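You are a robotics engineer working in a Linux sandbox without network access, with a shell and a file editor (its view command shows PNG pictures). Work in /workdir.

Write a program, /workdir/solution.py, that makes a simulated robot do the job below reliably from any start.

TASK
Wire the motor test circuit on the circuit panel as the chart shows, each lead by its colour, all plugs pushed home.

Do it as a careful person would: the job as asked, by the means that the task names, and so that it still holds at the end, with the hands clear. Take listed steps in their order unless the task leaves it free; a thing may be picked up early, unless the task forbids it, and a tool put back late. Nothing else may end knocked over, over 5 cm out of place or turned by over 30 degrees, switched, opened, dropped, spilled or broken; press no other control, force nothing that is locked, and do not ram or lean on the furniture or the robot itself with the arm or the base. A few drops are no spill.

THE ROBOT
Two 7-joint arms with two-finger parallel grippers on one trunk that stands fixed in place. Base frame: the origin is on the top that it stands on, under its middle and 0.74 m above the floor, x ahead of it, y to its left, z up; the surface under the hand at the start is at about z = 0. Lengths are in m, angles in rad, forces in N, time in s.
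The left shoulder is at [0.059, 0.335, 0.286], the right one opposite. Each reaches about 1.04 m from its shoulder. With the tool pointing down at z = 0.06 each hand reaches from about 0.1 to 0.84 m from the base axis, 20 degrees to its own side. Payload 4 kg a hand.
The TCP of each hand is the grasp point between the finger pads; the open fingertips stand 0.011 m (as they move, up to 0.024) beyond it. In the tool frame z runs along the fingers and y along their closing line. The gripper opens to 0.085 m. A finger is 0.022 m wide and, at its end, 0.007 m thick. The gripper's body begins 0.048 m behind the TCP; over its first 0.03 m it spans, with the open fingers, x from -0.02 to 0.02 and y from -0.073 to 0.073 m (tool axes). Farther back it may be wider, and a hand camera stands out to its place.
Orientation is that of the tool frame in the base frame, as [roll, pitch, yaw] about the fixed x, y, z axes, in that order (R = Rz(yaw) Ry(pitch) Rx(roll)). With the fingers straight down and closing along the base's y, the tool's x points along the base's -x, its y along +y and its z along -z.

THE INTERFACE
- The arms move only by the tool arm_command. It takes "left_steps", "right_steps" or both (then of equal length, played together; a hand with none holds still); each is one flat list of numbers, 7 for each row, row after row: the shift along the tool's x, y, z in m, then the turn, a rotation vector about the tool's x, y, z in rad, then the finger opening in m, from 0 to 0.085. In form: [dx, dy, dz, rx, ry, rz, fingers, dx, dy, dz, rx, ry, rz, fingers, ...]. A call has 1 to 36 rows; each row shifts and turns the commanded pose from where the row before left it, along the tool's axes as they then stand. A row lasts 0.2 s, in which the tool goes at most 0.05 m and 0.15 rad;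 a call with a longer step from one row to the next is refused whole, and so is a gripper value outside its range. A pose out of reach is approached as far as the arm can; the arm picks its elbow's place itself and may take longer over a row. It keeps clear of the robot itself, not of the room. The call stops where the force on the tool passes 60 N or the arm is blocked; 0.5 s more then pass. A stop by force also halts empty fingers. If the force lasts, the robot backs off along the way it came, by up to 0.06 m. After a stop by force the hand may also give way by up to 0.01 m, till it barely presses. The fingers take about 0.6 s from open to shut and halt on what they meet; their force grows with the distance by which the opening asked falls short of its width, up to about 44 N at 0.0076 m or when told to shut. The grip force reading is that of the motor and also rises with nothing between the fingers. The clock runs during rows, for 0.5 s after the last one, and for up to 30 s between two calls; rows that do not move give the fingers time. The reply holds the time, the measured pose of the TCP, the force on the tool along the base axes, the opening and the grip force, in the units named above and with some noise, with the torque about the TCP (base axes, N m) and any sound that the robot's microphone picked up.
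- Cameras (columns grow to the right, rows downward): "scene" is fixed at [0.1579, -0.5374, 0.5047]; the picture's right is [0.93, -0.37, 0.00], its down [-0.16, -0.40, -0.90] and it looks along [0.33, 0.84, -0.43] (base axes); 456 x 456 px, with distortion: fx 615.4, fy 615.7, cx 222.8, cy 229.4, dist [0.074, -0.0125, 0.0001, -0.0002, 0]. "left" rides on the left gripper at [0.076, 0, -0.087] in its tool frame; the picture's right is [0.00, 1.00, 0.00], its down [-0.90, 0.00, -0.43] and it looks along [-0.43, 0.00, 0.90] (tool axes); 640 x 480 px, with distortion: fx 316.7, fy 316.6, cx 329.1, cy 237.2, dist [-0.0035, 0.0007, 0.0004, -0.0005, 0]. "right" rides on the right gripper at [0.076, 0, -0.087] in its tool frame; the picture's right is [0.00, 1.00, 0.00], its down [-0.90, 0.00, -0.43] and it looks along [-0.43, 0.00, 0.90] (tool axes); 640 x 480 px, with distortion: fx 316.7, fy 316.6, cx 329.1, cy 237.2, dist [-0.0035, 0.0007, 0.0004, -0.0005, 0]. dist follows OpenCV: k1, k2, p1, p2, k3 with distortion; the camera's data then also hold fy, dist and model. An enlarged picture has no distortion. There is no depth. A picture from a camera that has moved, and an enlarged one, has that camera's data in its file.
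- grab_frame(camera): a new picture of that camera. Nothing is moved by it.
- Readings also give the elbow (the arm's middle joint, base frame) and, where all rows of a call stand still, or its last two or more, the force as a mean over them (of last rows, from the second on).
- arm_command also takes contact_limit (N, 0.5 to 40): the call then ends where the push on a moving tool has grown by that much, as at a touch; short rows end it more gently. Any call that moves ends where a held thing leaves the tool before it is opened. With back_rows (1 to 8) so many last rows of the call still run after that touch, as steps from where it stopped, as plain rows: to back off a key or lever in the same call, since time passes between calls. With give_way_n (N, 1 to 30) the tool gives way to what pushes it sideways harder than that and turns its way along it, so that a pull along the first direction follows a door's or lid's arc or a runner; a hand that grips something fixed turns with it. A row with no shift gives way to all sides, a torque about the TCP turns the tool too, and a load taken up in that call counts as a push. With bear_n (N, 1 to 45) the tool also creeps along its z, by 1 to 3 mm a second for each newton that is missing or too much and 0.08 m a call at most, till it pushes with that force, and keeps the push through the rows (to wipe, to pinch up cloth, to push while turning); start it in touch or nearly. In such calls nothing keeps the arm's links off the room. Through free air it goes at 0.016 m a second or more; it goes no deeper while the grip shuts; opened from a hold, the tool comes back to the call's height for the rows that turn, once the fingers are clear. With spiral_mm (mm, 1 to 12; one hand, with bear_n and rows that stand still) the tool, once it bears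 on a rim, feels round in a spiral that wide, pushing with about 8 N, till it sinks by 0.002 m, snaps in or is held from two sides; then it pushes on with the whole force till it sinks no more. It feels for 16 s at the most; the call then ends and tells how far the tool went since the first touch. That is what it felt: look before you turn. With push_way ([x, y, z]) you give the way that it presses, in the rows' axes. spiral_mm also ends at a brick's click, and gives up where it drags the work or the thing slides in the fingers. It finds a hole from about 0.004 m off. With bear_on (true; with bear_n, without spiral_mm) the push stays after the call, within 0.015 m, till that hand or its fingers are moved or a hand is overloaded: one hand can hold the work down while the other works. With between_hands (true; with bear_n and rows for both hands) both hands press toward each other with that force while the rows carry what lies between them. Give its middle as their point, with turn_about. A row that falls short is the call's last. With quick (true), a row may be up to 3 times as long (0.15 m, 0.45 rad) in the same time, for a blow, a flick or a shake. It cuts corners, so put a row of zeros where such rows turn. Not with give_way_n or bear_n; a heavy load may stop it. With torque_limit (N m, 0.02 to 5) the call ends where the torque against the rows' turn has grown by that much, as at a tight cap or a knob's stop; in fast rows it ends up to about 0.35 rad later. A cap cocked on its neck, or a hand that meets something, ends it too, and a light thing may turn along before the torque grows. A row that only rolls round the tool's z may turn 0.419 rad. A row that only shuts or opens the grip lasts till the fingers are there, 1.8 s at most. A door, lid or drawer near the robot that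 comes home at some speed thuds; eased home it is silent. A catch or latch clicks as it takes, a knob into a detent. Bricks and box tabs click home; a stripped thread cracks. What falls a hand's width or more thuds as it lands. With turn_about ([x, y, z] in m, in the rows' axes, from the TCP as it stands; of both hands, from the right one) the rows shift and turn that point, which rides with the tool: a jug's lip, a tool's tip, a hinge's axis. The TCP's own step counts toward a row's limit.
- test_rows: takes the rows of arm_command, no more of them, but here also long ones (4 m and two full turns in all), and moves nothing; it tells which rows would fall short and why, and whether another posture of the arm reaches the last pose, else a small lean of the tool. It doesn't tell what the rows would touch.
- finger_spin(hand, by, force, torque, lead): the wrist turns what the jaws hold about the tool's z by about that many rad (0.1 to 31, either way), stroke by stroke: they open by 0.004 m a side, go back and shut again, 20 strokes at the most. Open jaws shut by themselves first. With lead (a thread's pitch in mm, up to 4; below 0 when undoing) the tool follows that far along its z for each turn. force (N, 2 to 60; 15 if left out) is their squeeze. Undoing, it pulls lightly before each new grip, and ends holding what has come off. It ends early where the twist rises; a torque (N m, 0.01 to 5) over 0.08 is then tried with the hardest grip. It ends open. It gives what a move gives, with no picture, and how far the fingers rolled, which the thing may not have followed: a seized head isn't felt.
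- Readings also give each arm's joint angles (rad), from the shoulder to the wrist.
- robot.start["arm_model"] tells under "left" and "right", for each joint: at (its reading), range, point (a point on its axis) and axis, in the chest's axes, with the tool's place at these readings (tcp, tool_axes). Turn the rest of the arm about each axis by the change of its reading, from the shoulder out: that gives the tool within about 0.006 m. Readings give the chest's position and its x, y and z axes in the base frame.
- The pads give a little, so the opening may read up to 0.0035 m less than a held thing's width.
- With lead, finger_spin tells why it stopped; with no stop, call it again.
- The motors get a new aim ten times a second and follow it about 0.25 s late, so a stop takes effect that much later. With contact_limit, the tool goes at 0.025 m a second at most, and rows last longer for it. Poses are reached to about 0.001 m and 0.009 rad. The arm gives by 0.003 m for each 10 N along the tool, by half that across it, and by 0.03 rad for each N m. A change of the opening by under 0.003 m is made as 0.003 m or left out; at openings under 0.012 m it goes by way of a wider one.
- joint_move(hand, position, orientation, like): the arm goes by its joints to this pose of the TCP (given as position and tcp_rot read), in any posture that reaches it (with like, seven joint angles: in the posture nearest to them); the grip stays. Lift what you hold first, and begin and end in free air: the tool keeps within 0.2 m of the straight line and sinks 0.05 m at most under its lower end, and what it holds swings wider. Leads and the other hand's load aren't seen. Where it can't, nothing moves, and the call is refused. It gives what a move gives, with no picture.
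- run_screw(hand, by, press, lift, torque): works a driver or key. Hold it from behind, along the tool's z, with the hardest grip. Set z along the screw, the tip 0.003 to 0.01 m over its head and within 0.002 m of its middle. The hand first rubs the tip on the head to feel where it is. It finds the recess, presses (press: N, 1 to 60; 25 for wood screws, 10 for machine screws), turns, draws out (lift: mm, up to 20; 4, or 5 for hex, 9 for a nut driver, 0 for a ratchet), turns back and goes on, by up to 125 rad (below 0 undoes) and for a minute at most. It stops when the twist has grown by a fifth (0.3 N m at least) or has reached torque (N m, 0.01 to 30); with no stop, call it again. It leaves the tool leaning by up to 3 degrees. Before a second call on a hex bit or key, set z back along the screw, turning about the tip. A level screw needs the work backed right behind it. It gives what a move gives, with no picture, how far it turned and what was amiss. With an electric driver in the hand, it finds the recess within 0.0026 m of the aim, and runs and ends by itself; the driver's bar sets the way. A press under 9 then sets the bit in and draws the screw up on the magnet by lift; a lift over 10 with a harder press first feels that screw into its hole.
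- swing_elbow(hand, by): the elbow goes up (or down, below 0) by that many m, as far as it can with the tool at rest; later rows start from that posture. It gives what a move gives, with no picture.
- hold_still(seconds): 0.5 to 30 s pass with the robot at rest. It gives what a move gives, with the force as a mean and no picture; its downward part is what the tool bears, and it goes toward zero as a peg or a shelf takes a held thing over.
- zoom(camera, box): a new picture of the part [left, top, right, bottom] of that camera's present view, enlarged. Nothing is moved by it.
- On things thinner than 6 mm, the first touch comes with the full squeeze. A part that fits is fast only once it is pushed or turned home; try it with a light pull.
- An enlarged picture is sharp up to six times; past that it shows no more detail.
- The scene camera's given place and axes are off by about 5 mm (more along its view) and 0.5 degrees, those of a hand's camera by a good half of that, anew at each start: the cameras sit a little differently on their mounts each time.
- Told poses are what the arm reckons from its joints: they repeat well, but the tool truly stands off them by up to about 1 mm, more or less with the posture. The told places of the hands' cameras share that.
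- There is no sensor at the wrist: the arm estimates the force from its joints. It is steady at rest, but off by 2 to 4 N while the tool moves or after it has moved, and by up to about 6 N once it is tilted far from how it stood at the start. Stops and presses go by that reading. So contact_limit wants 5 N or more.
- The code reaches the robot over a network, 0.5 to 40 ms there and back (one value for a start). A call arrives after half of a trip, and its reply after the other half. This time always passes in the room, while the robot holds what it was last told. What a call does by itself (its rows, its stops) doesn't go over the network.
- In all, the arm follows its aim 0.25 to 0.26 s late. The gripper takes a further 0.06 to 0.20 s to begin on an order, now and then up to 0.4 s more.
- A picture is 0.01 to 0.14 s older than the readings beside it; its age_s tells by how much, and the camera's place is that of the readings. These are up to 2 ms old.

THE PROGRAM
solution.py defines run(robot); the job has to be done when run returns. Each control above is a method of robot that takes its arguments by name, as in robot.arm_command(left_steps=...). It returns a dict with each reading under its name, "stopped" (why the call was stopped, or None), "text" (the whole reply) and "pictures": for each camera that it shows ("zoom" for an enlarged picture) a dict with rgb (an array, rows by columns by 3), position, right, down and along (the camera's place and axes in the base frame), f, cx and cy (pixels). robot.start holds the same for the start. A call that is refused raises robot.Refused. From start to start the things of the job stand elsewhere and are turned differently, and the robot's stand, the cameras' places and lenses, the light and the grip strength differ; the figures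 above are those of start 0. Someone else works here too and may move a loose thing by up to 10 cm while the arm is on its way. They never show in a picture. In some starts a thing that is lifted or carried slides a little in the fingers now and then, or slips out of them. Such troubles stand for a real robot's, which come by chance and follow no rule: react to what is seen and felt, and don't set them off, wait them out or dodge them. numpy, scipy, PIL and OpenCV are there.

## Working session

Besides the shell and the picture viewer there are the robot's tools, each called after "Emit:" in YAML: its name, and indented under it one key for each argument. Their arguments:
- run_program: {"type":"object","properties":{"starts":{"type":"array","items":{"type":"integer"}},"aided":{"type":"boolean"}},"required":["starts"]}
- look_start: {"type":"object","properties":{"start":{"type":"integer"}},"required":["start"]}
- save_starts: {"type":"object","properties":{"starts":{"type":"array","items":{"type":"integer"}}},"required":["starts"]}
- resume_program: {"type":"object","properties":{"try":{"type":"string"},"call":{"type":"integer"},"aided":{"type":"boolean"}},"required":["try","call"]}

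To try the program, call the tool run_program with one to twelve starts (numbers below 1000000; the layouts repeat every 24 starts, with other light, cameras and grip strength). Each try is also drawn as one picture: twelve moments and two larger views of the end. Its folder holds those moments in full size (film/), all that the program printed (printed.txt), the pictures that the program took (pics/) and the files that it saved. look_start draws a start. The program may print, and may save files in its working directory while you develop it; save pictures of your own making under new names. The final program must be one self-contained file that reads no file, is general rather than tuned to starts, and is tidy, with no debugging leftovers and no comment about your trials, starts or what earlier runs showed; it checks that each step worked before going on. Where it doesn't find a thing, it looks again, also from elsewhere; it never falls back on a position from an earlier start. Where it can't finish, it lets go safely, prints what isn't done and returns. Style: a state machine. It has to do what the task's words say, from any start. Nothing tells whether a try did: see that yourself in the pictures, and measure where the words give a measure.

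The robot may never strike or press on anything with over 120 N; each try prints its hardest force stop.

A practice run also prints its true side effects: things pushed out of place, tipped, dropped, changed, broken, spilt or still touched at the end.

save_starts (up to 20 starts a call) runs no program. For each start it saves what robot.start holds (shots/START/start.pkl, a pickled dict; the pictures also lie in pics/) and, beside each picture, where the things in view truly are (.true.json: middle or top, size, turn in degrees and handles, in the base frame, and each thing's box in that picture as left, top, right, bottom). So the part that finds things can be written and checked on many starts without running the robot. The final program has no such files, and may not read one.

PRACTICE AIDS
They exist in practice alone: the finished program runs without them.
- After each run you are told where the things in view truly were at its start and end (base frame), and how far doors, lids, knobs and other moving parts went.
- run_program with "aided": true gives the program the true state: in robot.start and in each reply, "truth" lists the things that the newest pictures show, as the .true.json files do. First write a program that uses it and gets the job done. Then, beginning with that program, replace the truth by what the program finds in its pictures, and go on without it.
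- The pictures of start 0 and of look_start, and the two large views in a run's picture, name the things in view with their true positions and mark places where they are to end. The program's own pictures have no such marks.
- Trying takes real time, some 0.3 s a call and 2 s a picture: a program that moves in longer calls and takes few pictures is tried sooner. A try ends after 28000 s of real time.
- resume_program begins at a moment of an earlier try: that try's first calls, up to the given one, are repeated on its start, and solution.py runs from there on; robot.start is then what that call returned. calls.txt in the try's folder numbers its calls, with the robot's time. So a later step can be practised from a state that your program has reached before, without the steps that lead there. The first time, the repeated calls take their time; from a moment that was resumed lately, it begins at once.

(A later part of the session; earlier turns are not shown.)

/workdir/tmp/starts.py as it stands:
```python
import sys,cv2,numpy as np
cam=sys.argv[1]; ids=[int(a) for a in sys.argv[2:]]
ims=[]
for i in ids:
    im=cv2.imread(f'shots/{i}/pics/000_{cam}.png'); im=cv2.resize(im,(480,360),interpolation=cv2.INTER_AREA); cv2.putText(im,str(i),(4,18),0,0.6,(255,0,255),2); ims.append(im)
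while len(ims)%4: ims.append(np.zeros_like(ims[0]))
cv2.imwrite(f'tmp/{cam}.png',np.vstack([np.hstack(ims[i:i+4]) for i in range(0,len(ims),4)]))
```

View /workdir/tmp/a.png

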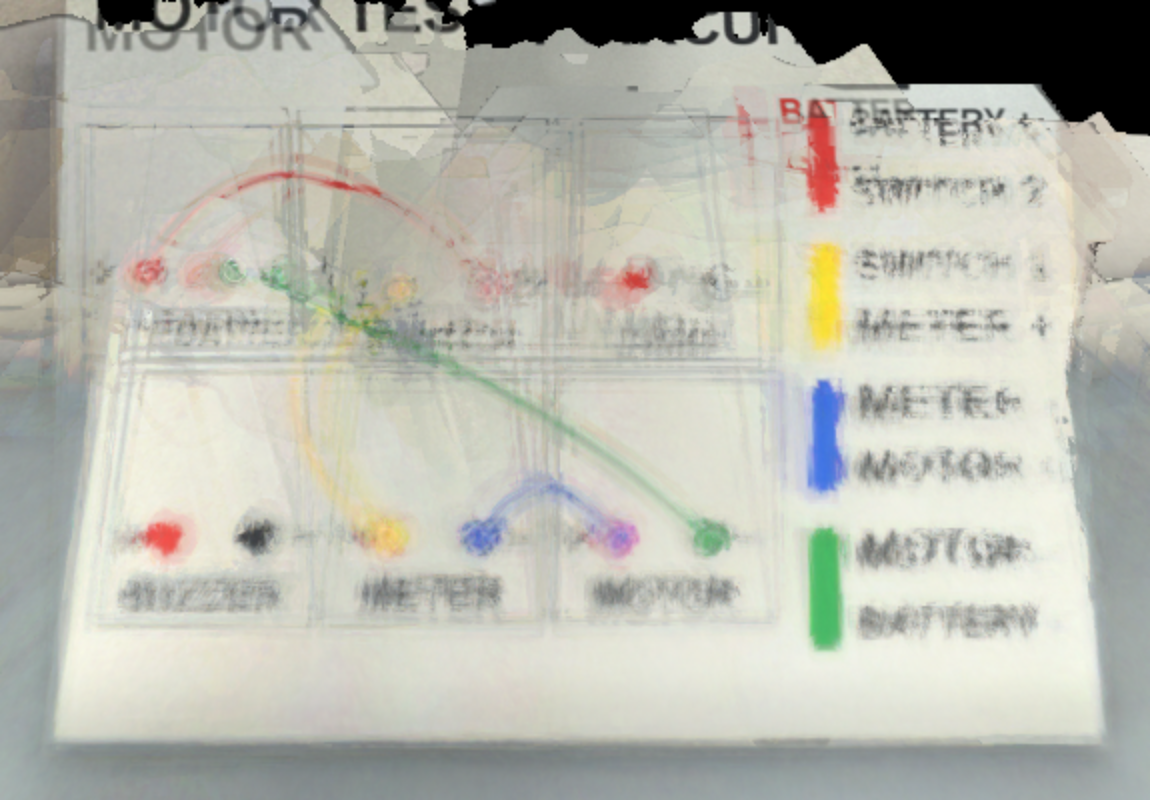

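```bash
mkdir -p /workdir/src && cd /workdir/src && cat > a_geometry.py <<'E'
"""Wire the motor test circuit as the chart shows.

A plug lies flat but has to go in upright, so one hand picks it up by the front of
its sleeve, and the other takes it over from behind and pushes it into its socket.
"""
import itertools
from dataclasses import dataclass, field

import cv2
import numpy as np
from scipy.optimize import least_squares
from scipy.spatial.transform import Rotation

MM = 0.001
UP = np.array([0.0, 0.0, 1.0])
OTHER = {"left": "right", "right": "left"}

# The panel, in its own axes: x to its right, y to its far edge, z up from the table.
PANEL_HALF = np.array([0.136, 0.099])
FACE = 0.040
PARTS = ("BATTERY", "SWITCH", "LAMP", "BUZZER", "METER", "MOTOR")
SOCKETS = {
    f"{part} {('12' if part == 'SWITCH' else '+-')[pole]}": np.array(
        [0.0861 * (index % 3 - 1) + 0.034 * (pole - 0.5), (0.031, -0.061)[index // 3], FACE])
    for index, part in enumerate(PARTS) for pole in (0, 1)}
COLLAR = 0.0075

# The chart is a tent card; its axes are like the panel's.
CHART_WIDTH, CHART_DEPTH, CHART_HEIGHT = 0.42, 0.193, 0.265

PIN, PLUG_BODY, SLEEVE = 0.016, 0.035, 0.011
FINGERTIP = 0.024


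class Trouble(Exception):
    """A step did not work."""


# ---------------------------------------------------------------- geometry

def unit(vector):
    return vector / np.linalg.norm(vector, axis=-1, keepdims=True)


def heading(degrees, down=0.0):
    """The direction with this azimuth that points so many degrees downward."""
    a, b = np.radians(degrees), np.radians(down)
    return np.array([np.cos(a) * np.cos(b), np.sin(a) * np.cos(b), -np.sin(b)])


def azimuth(vector):
    return np.degrees(np.arctan2(vector[1], vector[0]))


def angle_between(a, b):
    return np.degrees(np.arccos(np.clip(unit(a) @ unit(b), -1, 1)))


def frame(origin, z, x):
    """The pose at origin with this z axis, and with its x axis as near to x as it can be."""
    z = unit(np.asarray(z, float))
    x = unit(x - z * (z @ x))
    pose = np.eye(4)
    pose[:3] = np.column_stack([x, np.cross(z, x), z, origin])
    return pose


def motion(shift=(0, 0, 0), turn=(0, 0, 0)):
    pose = np.eye(4)
    pose[:3, :3] = cv2.Rodrigues(np.asarray(turn, float))[0]
    pose[:3, 3] = shift
    return pose


def on_table(x, y, yaw):
    return motion((x, y, 0), (0, 0, yaw))


def shifted(pose, offset):
    moved = pose.copy()
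    moved[:3, 3] += offset
    return moved


def inverse(pose):
    return np.linalg.inv(pose)


def place(pose, points):
    return np.asarray(points) @ pose[:3, :3].T + pose[:3, 3]


def turn_of(matrix):
    return Rotation.from_matrix(matrix).as_rotvec()


def gap(a, b):
    """Distance and angle (rad) between two poses."""
    cosine = (np.trace(a[:3, :3].T @ b[:3, :3]) - 1) / 2
    return np.linalg.norm(a[:3, 3] - b[:3, 3]), np.arccos(np.clip(cosine, -1, 1))


def box_distance(points, boxes):
    """Signed distance from each point to the nearest of the boxes, given as (low, high)."""
    points = points[..., None, :]
    out = np.maximum(boxes[:, 0] - points, points - boxes[:, 1])
    return (np.linalg.norm(np.maximum(out, 0), axis=-1) + np.minimum(out.max(-1), 0)).min(-1)


def segment_distance(points, a, b):
    share = np.clip((points - a) @ (b - a) / ((b - a) @ (b - a)), 0, 1)
    return np.linalg.norm(points - a - share[..., None] * (b - a), axis=-1)


def box_points(boxes, spacing):
    """Points along the edges of the boxes."""
    found = []
    for low, high in boxes:
        counts = np.ceil((high - low) / spacing).astype(int) + 1
        grid = np.stack(np.meshgrid(*map(np.linspace, low, high, counts)), -1).reshape(-1, 3)
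        found.append(grid[(np.isclose(grid, low) | np.isclose(grid, high)).sum(1) >= 2])
    return np.vstack(found)


def tilt_and_yaw(pose):
    """A tool's orientation as a tilt from straight down, and a yaw before that tilt."""
    z = pose[:3, 2]
    axis = np.cross(-UP, z)
    tilt = axis * np.arctan2(np.linalg.norm(axis), -z[2]) / max(np.linalg.norm(axis), 1e-9)
    return tilt, np.radians(azimuth(Rotation.from_rotvec(-tilt).apply(pose[:3, 0])))


def sweep(start, end, pace=0.04, long_way=False):
    """Poses, one for each row, that lead straight from start to end and ease in and out."""
    (tilt0, yaw0), (tilt1, yaw1) = tilt_and_yaw(start), tilt_and_yaw(end)
    yaw = (yaw1 - yaw0 + np.pi) % (2 * np.pi) - np.pi
    if long_way:
        yaw -= np.copysign(2 * np.pi, yaw)
    rows = max(gap(start, end)[0] / pace, np.hypot(yaw, np.linalg.norm(tilt1 - tilt0)) / 0.125)
    steps = np.r_[0.5, np.ones(int(rows)), 0.5] if rows > 1 else np.ones(1)
    share = (np.cumsum(steps) / steps.sum())[:, None]
    turns = (Rotation.from_rotvec(tilt0 + share * (tilt1 - tilt0))
             * Rotation.from_rotvec((yaw0 + share * yaw) * UP))
    poses = np.tile(np.eye(4), (len(share), 1, 1))
    poses[:, :3, :3] = turns.as_matrix() @ np.diag([1.0, -1.0, -1.0])
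    poses[:, :3, 3] = start[:3, 3] + share * (end[:3, 3] - start[:3, 3])
    return list(poses)


def climb(score, start, spread, rounds=12, crowd=120):
    """The parameters near start at which score, a function of many of them at once, is highest."""
    noise = np.random.default_rng(0).standard_normal((rounds, crowd // 2, len(start)))
    middle, cover = np.array(start, float), np.diag(np.square(spread))
    for draws in noise:
        steps = np.vstack([draws, -draws]) @ np.linalg.cholesky(cover).T
        best = steps[np.argsort(-score(middle + steps))[:crowd // 7]]
        middle = middle + best.mean(0)
        cover = 0.8 * best.T @ best / len(best) + 0.2 * cover
    return middle, score(middle[None])[0]


E
cat > b_arm.py <<'E'
# ---------------------------------------------------------------- the robot's body and the room

CAMERA = frame((0.0756, 0, -0.0865), (-0.4304, 0, 0.9026), np.array([0.0, 1.0, 0.0]))
FINGER_BOXES = 4


def gripper_boxes(opening):
    """The gripper in tool axes; the first boxes are the fingers."""
    half, spread = opening / 2 / MM, 0.13 * (opening / MM - 11)
    boxes = [((-x, min(side * (half + inner), side * (half + outer)), back),
              (x, max(side * (half + inner), side * (half + outer)), front))
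             for x, inner, outer, back, front in
             ((11, 0, 7, -13.5, 24), (8, 7, 14, -13.5, 18), (14, 0, 30, -35, -13.5))
             for side in (-1, 1)]
    boxes += [((-17, -53 - spread, -50), (17, 53 + spread, -35)),
              ((-17, -63 - spread, -75), (17, 63 + spread, -50)),
              ((-20, -43, -100), (20, 43, -48)), ((-38, -38, -170), (38, 38, -100)),
              ((-53, -17, -118), (-30, 17, -82)), ((61, -14, -114), (97, 14, -82)),
              ((30, -45, -163), (76, 45, -133))]
    return np.array(boxes) * MM


NARROW = 0.021
HAND_BOXES = gripper_boxes(NARROW)
FINGER_POINTS = box_points(HAND_BOXES[:FINGER_BOXES], 0.011)
HAND_POINTS = box_points(HAND_BOXES[FINGER_BOXES:], 0.045)
LINK_RADIUS = 0.047


class Arm:
    """The kinematics of one arm."""

    def __init__(self, model, chest):
        self.at = np.array(model["at"])
        self.low, self.high = np.array(model["range"]).T
        self.points = place(chest, model["point"])
        self.axes = unit(np.array(model["axis"]) @ chest[:3, :3].T)
        x, _, z = np.array(model["tool_axes"])
        self.tool = chest @ frame(model["tcp"], z, x)
        self.skew = np.cross(self.axes[:, None], -np.eye(3))
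        self.skew_twice = self.skew @ self.skew

    def forward(self, joints):
        """The tool's pose, and a point on each joint's axis and that axis."""
        change = (joints - self.at)[:, None, None]
        links = np.tile(np.eye(4), (8, 1, 1))
        links[1:, :3, :3] += np.sin(change) * self.skew + (1 - np.cos(change)) * self.skew_twice
        links[1:, :3, 3] = self.points - (links[1:, :3, :3] @ self.points[..., None])[..., 0]
        for index in range(2, 8):
            links[index] = links[index - 1] @ links[index]
        turns = links[:7, :3, :3]
        points = (turns @ self.points[..., None])[..., 0] + links[:7, :3, 3]
        return links[7] @ self.tool, points, (turns @ self.axes[..., None])[..., 0]

    def follow(self, joints, poses):
        """The last joint angles and the skeletons along these poses; None if the arm can't."""
        skeletons = []
        tool, points, axes = self.forward(joints)
        margin = min(0.07, (joints - self.low).min() - 0.01, (self.high - joints).min() - 0.01)
        for pose in poses:
            before = joints
            for _ in range(3):
                error = np.r_[pose[:3, 3] - tool[:3, 3],
                              cv2.Rodrigues(pose[:3, :3] @ tool[:3, :3].T)[0].ravel()]
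                jacobian = np.vstack([np.cross(axes, tool[:3, 3] - points).T, axes.T])
                joints = joints + jacobian.T @ np.linalg.solve(
                    jacobian @ jacobian.T + 1e-5 * np.eye(6), error)
                tool, points, axes = self.forward(joints)
            if (np.linalg.norm(pose[:3, 3] - tool[:3, 3]) > MM or joints[3] < 0.3
                    or np.abs(joints - before).max() > 0.6
                    or (joints < self.low + margin).any() or (joints > self.high - margin).any()):
                return None
            skeletons.append(self.skeleton(tool, points))
        return joints, np.array(skeletons)

    @staticmethod
    def skeleton(tool, points):
        """Points along the links, from the shoulder to the gripper's flange."""
        knots = (points[1], points[3], points[5], place(tool, (0, 0, -0.15)))
        parts = [np.linspace(a, b, n, endpoint=False) for a, b, n in zip(knots, knots[1:], (7, 6, 4))]
        return np.vstack(parts + [knots[-1]])

    def within_reach(self, pose):
        return 0.25 < np.linalg.norm(place(pose, (0, 0, -0.31)) - self.points[1]) < 0.72


@dataclass
class Stance:
    """How an arm stands."""
    hand: str
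    joints: np.ndarray
    pose: np.ndarray
    skeleton: np.ndarray


@dataclass
class Room:
    """What is known of the things that the robot has to keep clear of."""
    panel: np.ndarray = None
    chart: np.ndarray = None
    walls: list = field(default_factory=list)

    PANEL_BOX = np.array([[[*-PANEL_HALF, -0.1], [*PANEL_HALF, FACE]]])
    PART_BOXES = MM * np.array([
        [(x - a, y - b, 0), (x + a, y + b, 56)] for x, y, a, b in
        ((-86, 68, 29, 18), (0, 68, 16, 11), (86, 68, 10, 10),
         (-86, -27, 16, 16), (0, -27, 29, 20), (86, -27, 19, 19))])

    def socket(self, name):
        return place(self.panel, SOCKETS[name])

    def ground_distance(self, points):
        """Distance to the table and the panel."""
        distance = points[..., 2]
        if self.panel is not None and distance.min() < 0.1:
            local = place(inverse(self.panel), points)
            distance = np.minimum(distance, box_distance(local, self.PANEL_BOX))
            distance = np.minimum(distance, box_distance(local, self.PART_BOXES) - 0.003)
        return distance

    def side_distance(self, points):
        """Distance to the walls, the chart and the robot's mast."""
        distance = segment_distance(points, np.zeros(3), np.array([-0.1, 0, 1.0])) - 0.07
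        for normal, offset in self.walls:
            distance = np.minimum(distance, offset - points @ normal)
        if self.chart is not None:
            x, y, z = np.moveaxis(place(inverse(self.chart), points), -1, 0)
            slope = unit(np.array([CHART_HEIGHT, CHART_DEPTH / 2]))
            face = np.abs(y) * slope[0] + (z - CHART_HEIGHT) * slope[1]
            beside = np.abs(x) - CHART_WIDTH / 2
            distance = np.minimum(distance, np.max([face, beside, z - CHART_HEIGHT], axis=0))
        return distance


E
cat > d_rig.py <<'E'
# ---------------------------------------------------------------- moving

class Rig:
    """The robot's controls, with checks, and paths that keep clear of the room."""

    def __init__(self, robot, room):
        self.robot, self.room, self.reading = robot, room, robot.start
        x, _, z = np.array(self.reading["chest axes"])
        chest = frame(self.reading["chest position"], z, x)
        self.arms = {hand: Arm(self.reading["arm_model"][hand], chest) for hand in OTHER}
        self.opening = {hand: min(self.width(hand), 0.085) for hand in OTHER}
        self.mount = {hand: np.eye(4) for hand in OTHER}

    def pose(self, hand):
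        pose = motion(self.reading[f"{hand}_position"])
        pose[:3, :3] = Rotation.from_euler("xyz", self.reading[f"{hand}_tcp_rot"]).as_matrix()
        return pose

    def width(self, hand):
        return self.reading[f"{hand}_gripper_width"]

    def force(self, hand):
        return np.array(self.reading[f"{hand}_force"])

    def stance(self, hand):
        joints = np.array(self.reading[f"{hand}_joint angles"])
        tool, points, _ = self.arms[hand].forward(joints)
        return Stance(hand, joints, self.pose(hand), Arm.skeleton(tool, points))

    def command(self, hand, steps, **options):
        """Play rows of six numbers with the hand's opening; gives the reason of a stop."""
        for first in range(0, len(steps), 36):
            rows = [float(v) for step in steps[first:first + 36] for v in (*step, self.opening[hand])]
            try:
                self.reading = self.robot.arm_command(**{f"{hand}_steps": rows}, **options)
            except self.robot.Refused as refusal:
                raise Trouble(f"the {hand} hand's move was refused: {refusal}") from refusal
            if self.reading["stopped"]:
                return self.reading["stopped"]
        return None

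    def play(self, hand, poses, **options):
        """Lead the tool through these poses; gives the reason of a stop."""
        chain = [self.pose(hand), *poses, poses[-1]]
        steps = [inverse(a) @ b for a, b in zip(chain, chain[1:])]
        return self.command(hand, [(*s[:3, 3], *turn_of(s[:3, :3])) for s in steps], **options)

    def move(self, hand, poses, **options):
        """Play a path that has to be followed to its end."""
        stopped = self.play(hand, poses, **options)
        distance, angle = gap(self.pose(hand), poses[-1])
        if stopped or distance > 0.006 or angle > 0.05:
            raise Trouble(f"the {hand} hand did not arrive ({stopped or 'it fell short'})")

    def line(self, hand, target, pace=0.04, **options):
        self.move(hand, sweep(self.pose(hand), target, pace), **options)

    def trim(self, hand, target):
        """Take out what is left of the way to a pose that has to be exact."""
        distance, angle = gap(self.pose(hand), target)
        if distance > 0.5 * MM or angle > 0.008:
            self.line(hand, target, 0.01)

    def go(self, hand, target):
        """Travel through free air."""
        found = self.route(self.stance(hand), target, self.stance(OTHER[hand]))
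        if not found:
            self.raise_elbow(hand)
            found = self.route(self.stance(hand), target, self.stance(OTHER[hand]))
        if not found:
            raise Trouble(f"the {hand} hand has no free way")
        self.move(hand, found[0])

    def grip(self, hand, opening):
        self.opening[hand] = opening
        self.command(hand, [np.zeros(6)] * 2)

    def raise_elbow(self, hand):
        """Undo the elbow's drift to the side."""
        shoulder, elbow, wrist = self.stance(hand).skeleton[[0, 7, 13]]
        if abs((elbow - shoulder) @ unit(np.cross(wrist - shoulder, UP))) > 0.06:
            try:
                self.reading = self.robot.swing_elbow(hand=hand, by=0.2)
            except self.robot.Refused:
                pass

    def look(self, hand, points=None, margin=0.0):
        """A picture from a hand's camera, enlarged to the part that shows these points."""
        box = np.array([0, 0, 640, 480])
        if points is not None:
            seen = place(inverse(self.pose(hand) @ CAMERA @ self.mount[hand]), points).reshape(-1, 3)
            depth = np.maximum(seen[:, 2:], 0.02)
            pixels, reach = (329, 237) + 317 * seen[:, :2] / depth, 317 * margin / depth
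            low, high = np.clip([(pixels - reach).min(0), (pixels + reach).max(0)], 0, box[2:])
            size = box[2:] * max(((high - low) / box[2:]).max(), 1 / 6)
            low = np.clip((low + high - size) / 2, 0, box[2:] - size)
            box = np.r_[low, low + size]
        reply = self.robot.zoom(camera=hand, box=[int(round(edge)) for edge in box])
        screens = [(self.pose(each), gripper_boxes(self.width(each))) for each in OTHER]
        return View(reply["pictures"]["zoom"], self.mount[hand], screens)

    def clearance(self, poses, other, floor):
        """For each pose, how far the gripper is from coming too near anything.

        It has to stay floor above the table; with no floor it may all but touch the
        table, the panel and the other gripper.
        """
        poses = np.array(poses)
        points = np.vstack([FINGER_POINTS, HAND_POINTS]) @ poses[:, :3, :3].transpose(0, 2, 1)
        points += poses[:, None, :3, 3]
        is_finger = np.arange(points.shape[1]) < len(FINGER_POINTS)
        room = self.room
        free = np.minimum(room.side_distance(points) - np.where(is_finger, 0.008, 0.014),
                          room.ground_distance(points) - np.where(is_finger, 0.0005, 0.008))
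        if floor:
            free = np.minimum(free, points[..., 2] - floor)
        if other is not None:
            reach = np.linalg.norm(points[:, :, None] - other.skeleton, axis=-1).min(-1)
            free = np.minimum(free, reach - LINK_RADIUS - 0.015)
            if np.linalg.norm(poses[:, :3, 3] - other.pose[:3, 3], axis=1).min() < 0.4:
                reach = box_distance(place(inverse(other.pose), points), HAND_BOXES[FINGER_BOXES:])
                free = np.minimum(free, reach - (0.02 if floor else 0.002))
        return free.min(1)

    def trace(self, stance, poses, other, floor=None):
        """How the arm stands after these poses, or None if it can't follow them safely."""
        arm = self.arms[stance.hand]
        if not all(map(arm.within_reach, poses[1::3] + poses[-1:])):
            return None
        free = self.clearance([stance.pose, *poses], other, floor)
        if free[-1] < 0 or free.min() < min(free[0] - MM, 0):
            return None
        followed = arm.follow(stance.joints, poses)
        if not followed:
            return None
        joints, skeletons = followed
        links = np.concatenate([stance.skeleton[None], skeletons])[:, 2:]
        free = np.minimum(self.room.side_distance(links), self.room.ground_distance(links)) - 0.02
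        if other is not None:
            reach = np.linalg.norm(links[:, :, None] - other.skeleton, axis=-1).min(-1)
            free = np.minimum(free, reach - LINK_RADIUS - 0.03)
            reach = box_distance(place(inverse(other.pose), links), HAND_BOXES)
            free = np.minimum(free, reach - 0.015)
        free = free.min(1) - LINK_RADIUS
        if free[-1] < 0 or free.min() < min(free[0] - MM, 0):
            return None
        return Stance(stance.hand, joints, poses[-1], skeletons[-1])

    def route(self, stance, target, other, leash=None):
        """A path through free air and the stance at its end, or None.

        With a leash, a point and a length, the tool stays so near to that point.
        """
        start = stance.pose
        floor = min(0.11, start[2, 3] - 0.05, target[2, 3] - 0.05)
        if not self.arms[stance.hand].within_reach(target) or self.clearance([target], other, floor) < 0:
            return None
        outward = unit((start[:3, 3] + target[:3, 3] - 2 * self.arms[stance.hand].points[1]) * (1, 1, 0))
        aside = unit(self.arms[stance.hand].points[1] * (0, 1, 0))
        detours = (0 * UP, 0.08 * UP, 0.05 * UP + 0.08 * outward, 0.05 * UP - 0.08 * outward,
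                   0.05 * UP - 0.1 * aside, 0.05 * UP + 0.1 * aside)
        for long_way, detour in itertools.product((False, True), detours):
            poses = sweep(start, target, 0.032 if detour.any() else 0.04, long_way)
            if detour.any():
                if len(poses) < 9:
                    continue
                bulge = np.minimum(1.3 * np.sin(np.linspace(0, np.pi, len(poses) + 1)[1:]), 1)
                poses = [shifted(pose, share * detour) for pose, share in zip(poses, bulge)]
            places = np.array([start, *poses])[:, :3, 3]
            if np.linalg.norm(np.diff(places, axis=0), axis=1).max() > 0.049:
                continue
            if leash:
                reach = np.linalg.norm(places - leash[0], axis=1)
                if reach.max() > max(leash[1], reach[0]):
                    continue
            end = self.trace(stance, poses, other, floor)
            if end:
                return poses, end
        return None


E
cat > c_vision.py <<'E'
# ---------------------------------------------------------------- seeing

# Hue, half the range of hue, and saturation of each lead.
COLOURS = {"red": (2, 19, 0.62), "yellow": (46, 19, 0.68), "green": (134, 22, 0.5), "blue": (222, 17, 0.6)}


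class View:
    """A picture with its camera, and the grippers that may hide things in it."""

    def __init__(self, picture, mount, screens):
        self.rgb = picture["rgb"].astype(np.float32)
        self.told = frame(picture["position"], picture["along"], np.array(picture["right"]))
        self.pose = self.told @ mount
        self.eye = self.pose[:3, 3]
        self.focus, self.middle = picture["f"], np.array([picture["cx"], picture["cy"]])
        self.size = np.array(self.rgb.shape[1::-1])
        self.screens = screens
        self.tints = {}

    def project(self, points):
        seen = (points - self.eye) @ self.pose[:3, :3]
        return self.middle + self.focus * seen[..., :2] / np.maximum(seen[..., 2:], MM)

    def ray(self, pixels):
        flat = (pixels - self.middle) / self.focus
        return np.concatenate([flat, np.ones_like(flat[..., :1])], -1) @ self.pose[:3, :3].T

    def at_height(self, pixels, height):
        ray = self.ray(pixels)
        return self.eye + ray * (height - self.eye[2]) / np.minimum(ray[..., 2:], -0.01)

    def pixel_size(self, point):
        return max((point - self.eye) @ self.pose[:3, 2], 0.02) / self.focus

    def sample(self, image, points):
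        """The image's values at a two-dimensional array of points; zero outside the picture."""
        return cv2.remap(image, self.project(points).astype(np.float32), None, cv2.INTER_LINEAR)

    def shows(self, points, screens=None):
        """Which points are in the picture and not behind a gripper, or behind the given screens."""
        pixels = self.project(points)
        seen = ((pixels > 1) & (pixels < self.size - 2)).all(-1)
        for pose, boxes in self.screens if screens is None else screens:
            eye = place(inverse(pose), self.eye)
            boxes = boxes[box_distance(eye, boxes[:, None].transpose(1, 2, 0, 3)[0].transpose(1, 0, 2)) > -1]
        return seen

    def tint(self, colour, blur=1.0):
        """For each pixel, from 0 to 1, how much it has of a lead's colour."""
        key = colour, round(max(blur, 0.5), 1)
        if key not in self.tints:
            hue, width, full = COLOURS[colour]
            smooth = cv2.GaussianBlur(self.rgb, (0, 0), 0.7)
            h, s, v = cv2.split(cv2.cvtColor(smooth, cv2.COLOR_RGB2HSV))
            gate = np.exp(-(((h - hue + 180) % 360 - 180) / width) ** 4)
            amount = np.clip((s * v / (v + 5) - 0.12) / (full - 0.12), 0, 1) * gate
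            self.tints[key] = cv2.GaussianBlur(amount, (0, 0), key[1])
        return self.tints[key]


E
cat > ../exp7.py <<'E'
def aimed(eye, target, top):
    along = unit(np.asarray(target, float) - eye)
    return frame(eye, along, np.cross(along, top)) @ inverse(CAMERA)
def run(robot):
    import pickle,time
    room=Room(); rig=Rig(robot,room); out={}
    T={t['name']:t for t in robot.start['truth']}
    room.panel=on_table(*T['circuit panel']['centre'][:2],np.radians(T['circuit panel']['yaw']))
    room.chart=on_table(*T['wiring chart']['centre'][:2],np.radians(T['wiring chart']['yaw']))
    def snap(name,hand,pts=None,m=0):
        v=rig.look(hand,pts,m); out[name]=dict(rgb=v.rgb.astype(np.uint8),position=v.told[:3,3],right=v.told[:3,0],along=v.told[:3,2],f=v.focus,cx=v.middle[0],cy=v.middle[1],screens=v.screens)
    for h in OTHER:
        rig.opening[h]=NARROW
        p=rig.pose(h); rig.line(h,frame((0.3,p[1,3],0.38),-UP,heading(180)))
        snap('s_'+h,h)
    c=room.panel[:3,3]+FACE*UP; S=np.array([room.socket(n) for n in SOCKETS])
    cc=place(room.chart,(-0.05,-0.048,0.135))
    def go(h,T):
        try: rig.go(h,T); return True
        except Trouble as e: print(h,e); return False
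    if go('right',aimed(cc+[-0.3,0,0.2],cc,-UP)): snap('chart','right',place(room.chart,[(-.21,-.0965,0),(.21,-.0965,0),(-.21,0,.265),(.21,0,.265)]),0.02)
    for h in('right','left'):
        for i,(a,off) in enumerate(((180,0.03),(90,0.06),(0,0.06)) if h=='right' else ((90,0.1),(0,0.08),(-90,0.0))):
            eye=c+off*heading(a)+0.27*UP
            if go(h,aimed(eye,c+0.03*heading(a+180),heading(a))): snap(f'cal_{h}{i}',h,S,0.015)
        if h=='right': go(h,frame((0.33,c[1]-0.2,0.33),-UP,heading(0)))
    go('left',frame((0.40,c[1]+0.34,0.36),-UP,heading(0))); snap('w_left','left')
    go('right',frame((0.34,c[1],0.31),-UP,heading(0))); snap('w_right','right')
    print(rig.reading['t'])
    pickle.dump((out,robot.start['truth']),open('views.pkl','wb'))
E
cd .. && python - <<'E'
import re
s=open('src/c_vision.py').read()
a=s.index("        for pose, boxes in self.screens if"); b=s.index("        return seen\n")
s=s[:a]+'''        for pose, boxes in self.screens if screens is None else screens:
            eye = place(inverse(pose), self.eye)
            rays = place(inverse(pose), points) - eye + 1e-9
            for low, high in boxes - eye:
                if (low > 0).any() or (high < 0).any():
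                    a, b = low / rays, high / rays
                    enter, leave = np.minimum(a, b).max(-1), np.maximum(a, b).min(-1)
                    seen &= (enter > leave) | (enter > 1) | (leave < 0)
'''+s[b:]
open('src/c_vision.py','w').write(s)
E
cat src/a_*.py src/b_*.py src/c_*.py src/d_*.py exp7.py > solution.py && python -c "import solution"
```

```text
(no output)
```

Emit:
run_program:
  starts: [0,5,9,11,19,21]
  aided: true

```text
start 0: the program crashed; ended at 3 s after 3 calls; force stops 0; side effects: none; picture: runs/010_start0/film.png
truly, at the start (base frame, m): red patch lead middle [0.373, 0.61, 0.002]; red plug middle [0.269, 0.573, 0.006], turned -62.0 degrees; red plug middle [0.285, 0.543, 0.006], turned -62.0 degrees; yellow patch lead middle [0.402, 0.413, 0.002]; yellow plug middle [0.31, 0.442, 0.006], turned -122.0 degrees; yellow plug middle [0.291, 0.414, 0.006], turned -122.0 degrees; blue patch lead middle [0.555, 0.382, 0.002]; blue plug middle [0.446, 0.398, 0.006], turned -90.0 degrees; blue plug middle [0.446, 0.364, 0.006], turned -90.0 degrees; green patch lead middle [0.561, 0.294, 0.002]; green plug middle [0.458, 0.329, 0.006], turned -103.0 degrees; green plug middle [0.45, 0.296, 0.006], turned -103.0 degrees; wiring chart middle [0.597, 0.049, 0.133], turned -92.0 degrees; circuit panel middle [0.293, 0.138, 0.028], turned -86.0 degrees
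truly, at the end (base frame, m): red patch lead middle [0.373, 0.61, 0.002]; red plug middle [0.269, 0.573, 0.006], turned -62.0 degrees; red plug middle [0.285, 0.543, 0.006], turned -62.0 degrees; yellow patch lead middle [0.402, 0.413, 0.002]; yellow plug middle [0.31, 0.442, 0.006], turned -122.0 degrees; yellow plug middle [0.291, 0.414, 0.006], turned -122.0 degrees; blue patch lead middle [0.555, 0.382, 0.002]; blue plug middle [0.446, 0.398, 0.006], turned -90.0 degrees; blue plug middle [0.446, 0.364, 0.006], turned -90.0 degrees; green patch lead middle [0.561, 0.294, 0.002]; green plug middle [0.458, 0.329, 0.006], turned -103.0 degrees; green plug middle [0.45, 0.296, 0.006], turned -103.0 degrees; circuit panel middle [0.293, 0.138, 0.028], turned -86.0 degrees; wiring chart middle [0.597, 0.049, 0.133], turned -92.0 degrees
Traceback (most recent call last):
  File "solution.py", line 555, in run
    p=rig.pose(h); rig.line(h,frame((0.3,p[1,3],0.38),-UP,heading(180)))
                   ~~~~~~~~^^^^^^^^^^^^^^^^^^^^^^^^^^^^^^^^^^^^^^^^^^^^^
  File "solution.py", line 416, in line
    self.move(hand, sweep(self.pose(hand), target, pace), **options)
    ~~~~~~~~~^^^^^^^^^^^^^^^^^^^^^^^^^^^^^^^^^^^^^^^^^^^^^^^^^^^^^^^
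  File "solution.py", line 413, in move
    raise Trouble(f"the {hand} hand did not arrive ({stopped or 'it fell short'})")
<run_path>.Trouble: the right hand did not arrive (stopped in row 5 (right hand): the arm was blocked; the commanded pose is now the measured one)

start 5: the program ran to its end; ended at 38 s after 24 calls; force stops 1, the hardest at 60 N; side effects: none; picture: runs/010_start5/film.png
truly, at the start (base frame, m): red patch lead middle [0.347, 0.249, 0.002]; red plug middle [0.262, 0.319, 0.006], turned -118.0 degrees; red plug middle [0.244, 0.291, 0.006], turned -121.0 degrees; yellow patch lead middle [0.321, 0.143, 0.002]; yellow plug middle [0.211, 0.157, 0.006], turned -88.0 degrees; yellow plug middle [0.212, 0.123, 0.006], turned -88.0 degrees; blue patch lead middle [0.381, 0.28, 0.004]; blue plug middle [0.282, 0.234, 0.006], turned -58.0 degrees; blue plug middle [0.301, 0.202, 0.006], turned -53.0 degrees; green patch lead middle [0.56, 0.102, 0.002]; green plug middle [0.449, 0.106, 0.006], turned -84.0 degrees; green plug middle [0.453, 0.072, 0.006], turned -84.0 degrees; circuit panel middle [0.25, -0.1, 0.028], turned -116.0 degrees; wiring chart middle [0.541, -0.267, 0.133], turned -92.0 degrees
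truly, at the end (base frame, m): red patch lead middle [0.347, 0.249, 0.002]; red plug middle [0.262, 0.319, 0.006], turned -118.0 degrees; red plug middle [0.244, 0.291, 0.006], turned -121.0 degrees; yellow patch lead middle [0.321, 0.143, 0.002]; yellow plug middle [0.211, 0.157, 0.006], turned -88.0 degrees; yellow plug middle [0.212, 0.123, 0.006], turned -88.0 degrees; blue patch lead middle [0.381, 0.28, 0.004]; blue plug middle [0.282, 0.234, 0.006], turned -58.0 degrees; blue plug middle [0.301, 0.202, 0.006], turned -53.0 degrees; green patch lead middle [0.56, 0.102, 0.002]; green plug middle [0.449, 0.106, 0.006], turned -84.0 degrees; green plug middle [0.453, 0.072, 0.006], turned -84.0 degrees; wiring chart middle [0.541, -0.267, 0.133], turned -92.0 degrees; circuit panel middle [0.25, -0.1, 0.028], turned -116.0 degrees
right the right hand did not arrive (stopped in row 9 (right hand): the force on the tool passed its limit at 60 N (the readings are from after the stop); the commanded pose is now the measured one)
right the right hand did not arrive (stopped in row 4 (right hand): the arm was blocked; the commanded pose is now the measured one)
37.6

start 9: the program crashed; ended at 3 s after 3 calls; force stops 1, the hardest at 60 N; side effects: none; picture: runs/010_start9/film.png
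truly, at the start (base frame, m): red patch lead middle [0.387, 0.564, 0.007]; red plug middle [0.304, 0.635, 0.006], turned -121.0 degrees; red plug middle [0.286, 0.606, 0.006], turned -121.0 degrees; yellow patch lead middle [0.517, 0.645, 0.002]; yellow plug middle [0.408, 0.625, 0.006], turned -71.0 degrees; yellow plug middle [0.419, 0.593, 0.006], turned -71.0 degrees; blue patch lead middle [0.551, 0.529, 0.002]; blue plug middle [0.441, 0.545, 0.006], turned -90.0 degrees; blue plug middle [0.442, 0.511, 0.006], turned -90.0 degrees; green patch lead middle [0.388, 0.445, 0.002]; green plug middle [0.288, 0.492, 0.006], turned -106.0 degrees; green plug middle [0.278, 0.459, 0.006], turned -106.0 degrees; wiring chart middle [0.595, 0.142, 0.133], turned -86.0 degrees; circuit panel middle [0.287, 0.231, 0.028], turned -79.0 degrees
truly, at the end (base frame, m): red patch lead middle [0.387, 0.564, 0.007]; red plug middle [0.304, 0.635, 0.006], turned -121.0 degrees; red plug middle [0.286, 0.606, 0.006], turned -121.0 degrees; yellow patch lead middle [0.517, 0.645, 0.002]; yellow plug middle [0.408, 0.625, 0.006], turned -71.0 degrees; yellow plug middle [0.419, 0.593, 0.006], turned -71.0 degrees; blue patch lead middle [0.551, 0.529, 0.002]; blue plug middle [0.441, 0.545, 0.006], turned -90.0 degrees; blue plug middle [0.442, 0.511, 0.006], turned -90.0 degrees; green patch lead middle [0.388, 0.445, 0.002]; green plug middle [0.288, 0.492, 0.006], turned -106.0 degrees; green plug middle [0.278, 0.459, 0.006], turned -106.0 degrees; wiring chart middle [0.595, 0.142, 0.133], turned -86.0 degrees; circuit panel middle [0.287, 0.231, 0.028], turned -79.0 degrees
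Traceback (most recent call last):
  File "solution.py", line 555, in run
    p=rig.pose(h); rig.line(h,frame((0.3,p[1,3],0.38),-UP,heading(180)))
                   ~~~~~~~~^^^^^^^^^^^^^^^^^^^^^^^^^^^^^^^^^^^^^^^^^^^^^
  File "solution.py", line 416, in line
    self.move(hand, sweep(self.pose(hand), target, pace), **options)
    ~~~~~~~~~^^^^^^^^^^^^^^^^^^^^^^^^^^^^^^^^^^^^^^^^^^^^^^^^^^^^^^^
  File "solution.py", line 413, in move
    raise Trouble(f"the {hand} hand did not arrive ({stopped or 'it fell short'})")
<run_path>.Trouble: the right hand did not arrive (stopped in row 3 (right hand): the force on the tool passed its limit at 60 N (the readings are from after the stop); the commanded pose is now the measured one)

start 11: the program ran to its end; ended at 30 s after 22 calls; force stops 0; side effects: none; picture: runs/010_start11/film.png
truly, at the start (base frame, m): red patch lead middle [0.346, 0.35, 0.002]; red plug middle [0.237, 0.331, 0.006], turned -72.0 degrees; red plug middle [0.247, 0.299, 0.006], turned -72.0 degrees; yellow patch lead middle [0.467, 0.297, 0.002]; yellow plug middle [0.358, 0.276, 0.006], turned -70.0 degrees; yellow plug middle [0.369, 0.244, 0.006], turned -70.0 degrees; blue patch lead middle [0.357, 0.207, 0.002]; blue plug middle [0.248, 0.195, 0.006], turned -75.0 degrees; blue plug middle [0.256, 0.162, 0.006], turned -75.0 degrees; green patch lead middle [0.438, 0.13, 0.002]; green plug middle [0.328, 0.141, 0.006], turned -87.0 degrees; green plug middle [0.33, 0.107, 0.006], turned -87.0 degrees; circuit panel middle [0.225, -0.079, 0.028], turned -103.0 degrees; wiring chart middle [0.542, -0.206, 0.133], turned -91.0 degrees
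truly, at the end (base frame, m): red patch lead middle [0.346, 0.35, 0.002]; red plug middle [0.237, 0.331, 0.006], turned -72.0 degrees; red plug middle [0.247, 0.299, 0.006], turned -72.0 degrees; yellow patch lead middle [0.467, 0.297, 0.002]; yellow plug middle [0.358, 0.276, 0.006], turned -70.0 degrees; yellow plug middle [0.369, 0.244, 0.006], turned -70.0 degrees; blue patch lead middle [0.357, 0.207, 0.002]; blue plug middle [0.248, 0.195, 0.006], turned -75.0 degrees; blue plug middle [0.256, 0.162, 0.006], turned -75.0 degrees; green patch lead middle [0.438, 0.13, 0.002]; green plug middle [0.328, 0.141, 0.006], turned -87.0 degrees; green plug middle [0.33, 0.107, 0.006], turned -87.0 degrees; circuit panel middle [0.225, -0.079, 0.028], turned -103.0 degrees; wiring chart middle [0.542, -0.206, 0.133], turned -91.0 degrees
right the right hand did not arrive (stopped in row 9 (right hand): the arm was blocked; the commanded pose is now the measured one)
left the left hand did not arrive (stopped in row 5 (left hand): the arm was blocked (upper arm on something outside); the commanded pose is now the measured one)
right the right hand has no free way
29.8

start 19: the program ran to its end; ended at 33 s after 23 calls; force stops 0; side effects: none; picture: runs/010_start19/film.png
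truly, at the start (base frame, m): red patch lead middle [0.441, 0.608, 0.002]; red plug middle [0.331, 0.612, 0.006], turned -84.0 degrees; red plug middle [0.335, 0.579, 0.006], turned -84.0 degrees; yellow patch lead middle [0.367, 0.501, 0.003]; yellow plug middle [0.261, 0.536, 0.005], turned -103.0 degrees; yellow plug middle [0.264, 0.523, 0.005], turned -108.0 degrees; blue patch lead middle [0.327, 0.453, 0.005]; blue plug middle [0.243, 0.402, 0.006], turned 111.0 degrees; blue plug middle [0.245, 0.373, 0.005], turned 138.0 degrees; green patch lead middle [0.469, 0.341, 0.002]; green plug middle [0.369, 0.387, 0.006], turned -108.0 degrees; green plug middle [0.358, 0.355, 0.006], turned -108.0 degrees; circuit panel middle [0.326, 0.169, 0.028], turned -103.0 degrees; wiring chart middle [0.599, 0.098, 0.133], turned -89.0 degrees
truly, at the end (base frame, m): red patch lead middle [0.441, 0.608, 0.002]; red plug middle [0.331, 0.612, 0.006], turned -84.0 degrees; red plug middle [0.335, 0.579, 0.006], turned -84.0 degrees; yellow patch lead middle [0.367, 0.501, 0.003]; yellow plug middle [0.261, 0.536, 0.005], turned -103.0 degrees; yellow plug middle [0.264, 0.523, 0.005], turned -108.0 degrees; blue patch lead middle [0.327, 0.453, 0.005]; blue plug middle [0.243, 0.402, 0.006], turned 111.0 degrees; blue plug middle [0.245, 0.373, 0.005], turned 138.0 degrees; green patch lead middle [0.469, 0.341, 0.002]; green plug middle [0.369, 0.387, 0.006], turned -108.0 degrees; green plug middle [0.358, 0.355, 0.006], turned -108.0 degrees; circuit panel middle [0.326, 0.169, 0.028], turned -103.0 degrees; wiring chart middle [0.599, 0.098, 0.133], turned -89.0 degrees
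33.5

start 21: the program crashed; ended at 3 s after 3 calls; force stops 0; side effects: none; picture: runs/010_start21/film.png
truly, at the start (base frame, m): red patch lead middle [0.361, 0.598, 0.002]; red plug middle [0.25, 0.604, 0.006], turned -84.0 degrees; red plug middle [0.254, 0.57, 0.006], turned -84.0 degrees; yellow patch lead middle [0.522, 0.564, 0.002]; yellow plug middle [0.412, 0.554, 0.006], turned -76.0 degrees; yellow plug middle [0.421, 0.521, 0.006], turned -76.0 degrees; blue patch lead middle [0.318, 0.365, 0.002]; blue plug middle [0.216, 0.409, 0.006], turned -104.0 degrees; blue plug middle [0.208, 0.376, 0.006], turned -104.0 degrees; green patch lead middle [0.462, 0.411, 0.002]; green plug middle [0.353, 0.429, 0.006], turned -91.0 degrees; green plug middle [0.352, 0.395, 0.006], turned -91.0 degrees; wiring chart middle [0.541, 0.14, 0.133], turned -93.0 degrees; circuit panel middle [0.256, 0.156, 0.028], turned -99.0 degrees
truly, at the end (base frame, m): red patch lead middle [0.361, 0.598, 0.002]; red plug middle [0.25, 0.604, 0.006], turned -84.0 degrees; red plug middle [0.254, 0.57, 0.006], turned -84.0 degrees; yellow patch lead middle [0.522, 0.564, 0.002]; yellow plug middle [0.412, 0.554, 0.006], turned -76.0 degrees; yellow plug middle [0.421, 0.521, 0.006], turned -76.0 degrees; blue patch lead middle [0.318, 0.365, 0.002]; blue plug middle [0.216, 0.409, 0.006], turned -104.0 degrees; blue plug middle [0.208, 0.376, 0.006], turned -104.0 degrees; green patch lead middle [0.462, 0.411, 0.002]; green plug middle [0.353, 0.429, 0.006], turned -91.0 degrees; green plug middle [0.352, 0.395, 0.006], turned -91.0 degrees; circuit panel middle [0.256, 0.156, 0.028], turned -99.0 degrees; wiring chart middle [0.541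, 0.14, 0.133], turned -93.0 degrees
Traceback (most recent call last):
  File "solution.py", line 555, in run
    p=rig.pose(h); rig.line(h,frame((0.3,p[1,3],0.38),-UP,heading(180)))
                   ~~~~~~~~^^^^^^^^^^^^^^^^^^^^^^^^^^^^^^^^^^^^^^^^^^^^^
  File "solution.py", line 416, in line
    self.move(hand, sweep(self.pose(hand), target, pace), **options)
    ~~~~~~~~~^^^^^^^^^^^^^^^^^^^^^^^^^^^^^^^^^^^^^^^^^^^^^^^^^^^^^^^
  File "solution.py", line 413, in move
    raise Trouble(f"the {hand} hand did not arrive ({stopped or 'it fell short'})")
<run_path>.Trouble: the right hand did not arrive (stopped in row 6 (right hand): the arm was blocked (forearm on something outside); the commanded pose is now the measured one)
```

View /workdir/runs/010_start21/film.png

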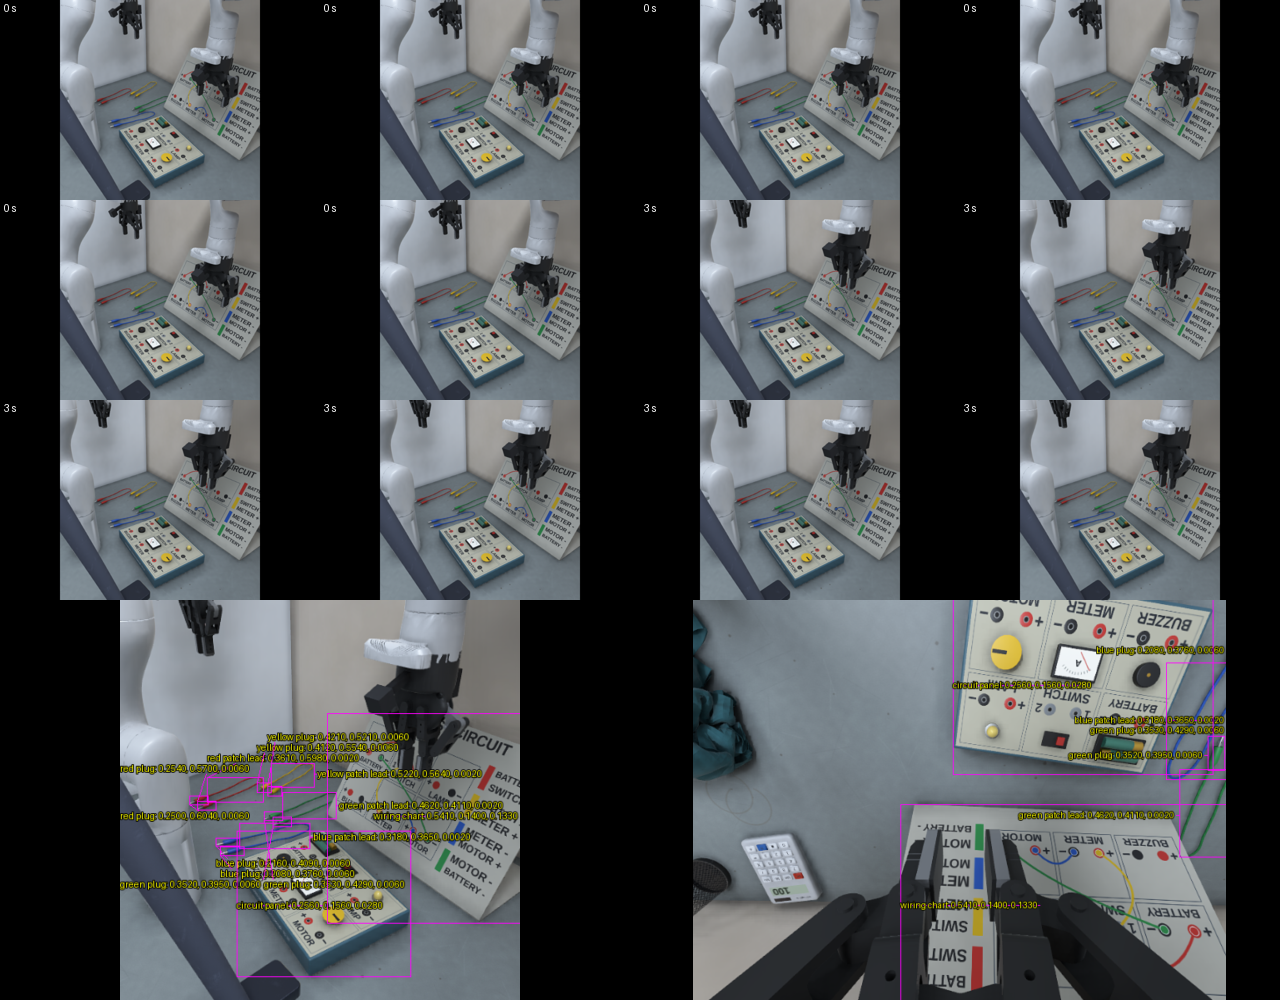

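```bash
cd /workdir && python tmp/starts.py scene 0 1 2 3 4 5 6 7 8 9 10 11 12 13 14 15 16 17 18 19 20 21 22 23; python -c "
import cv2;i=cv2.imread('tmp/scene.png');print(i.shape)"; ls runs/010_start21/film runs/010_start11/film
```

```text
(2160, 1920, 3)
runs/010_start11/film:
00_0s.png
01_5s.png
02_5s.png
03_11s.png
04_11s.png
05_17s.png
06_17s.png
07_24s.png
08_24s.png
09_30s.png
10_30s.png
11_30s.png

runs/010_start21/film:
00_0s.png
01_0s.png
02_0s.png
03_0s.png
04_0s.png
05_0s.png
06_3s.png
07_3s.png
08_3s.png
09_3s.png
10_3s.png
11_3s.png
```

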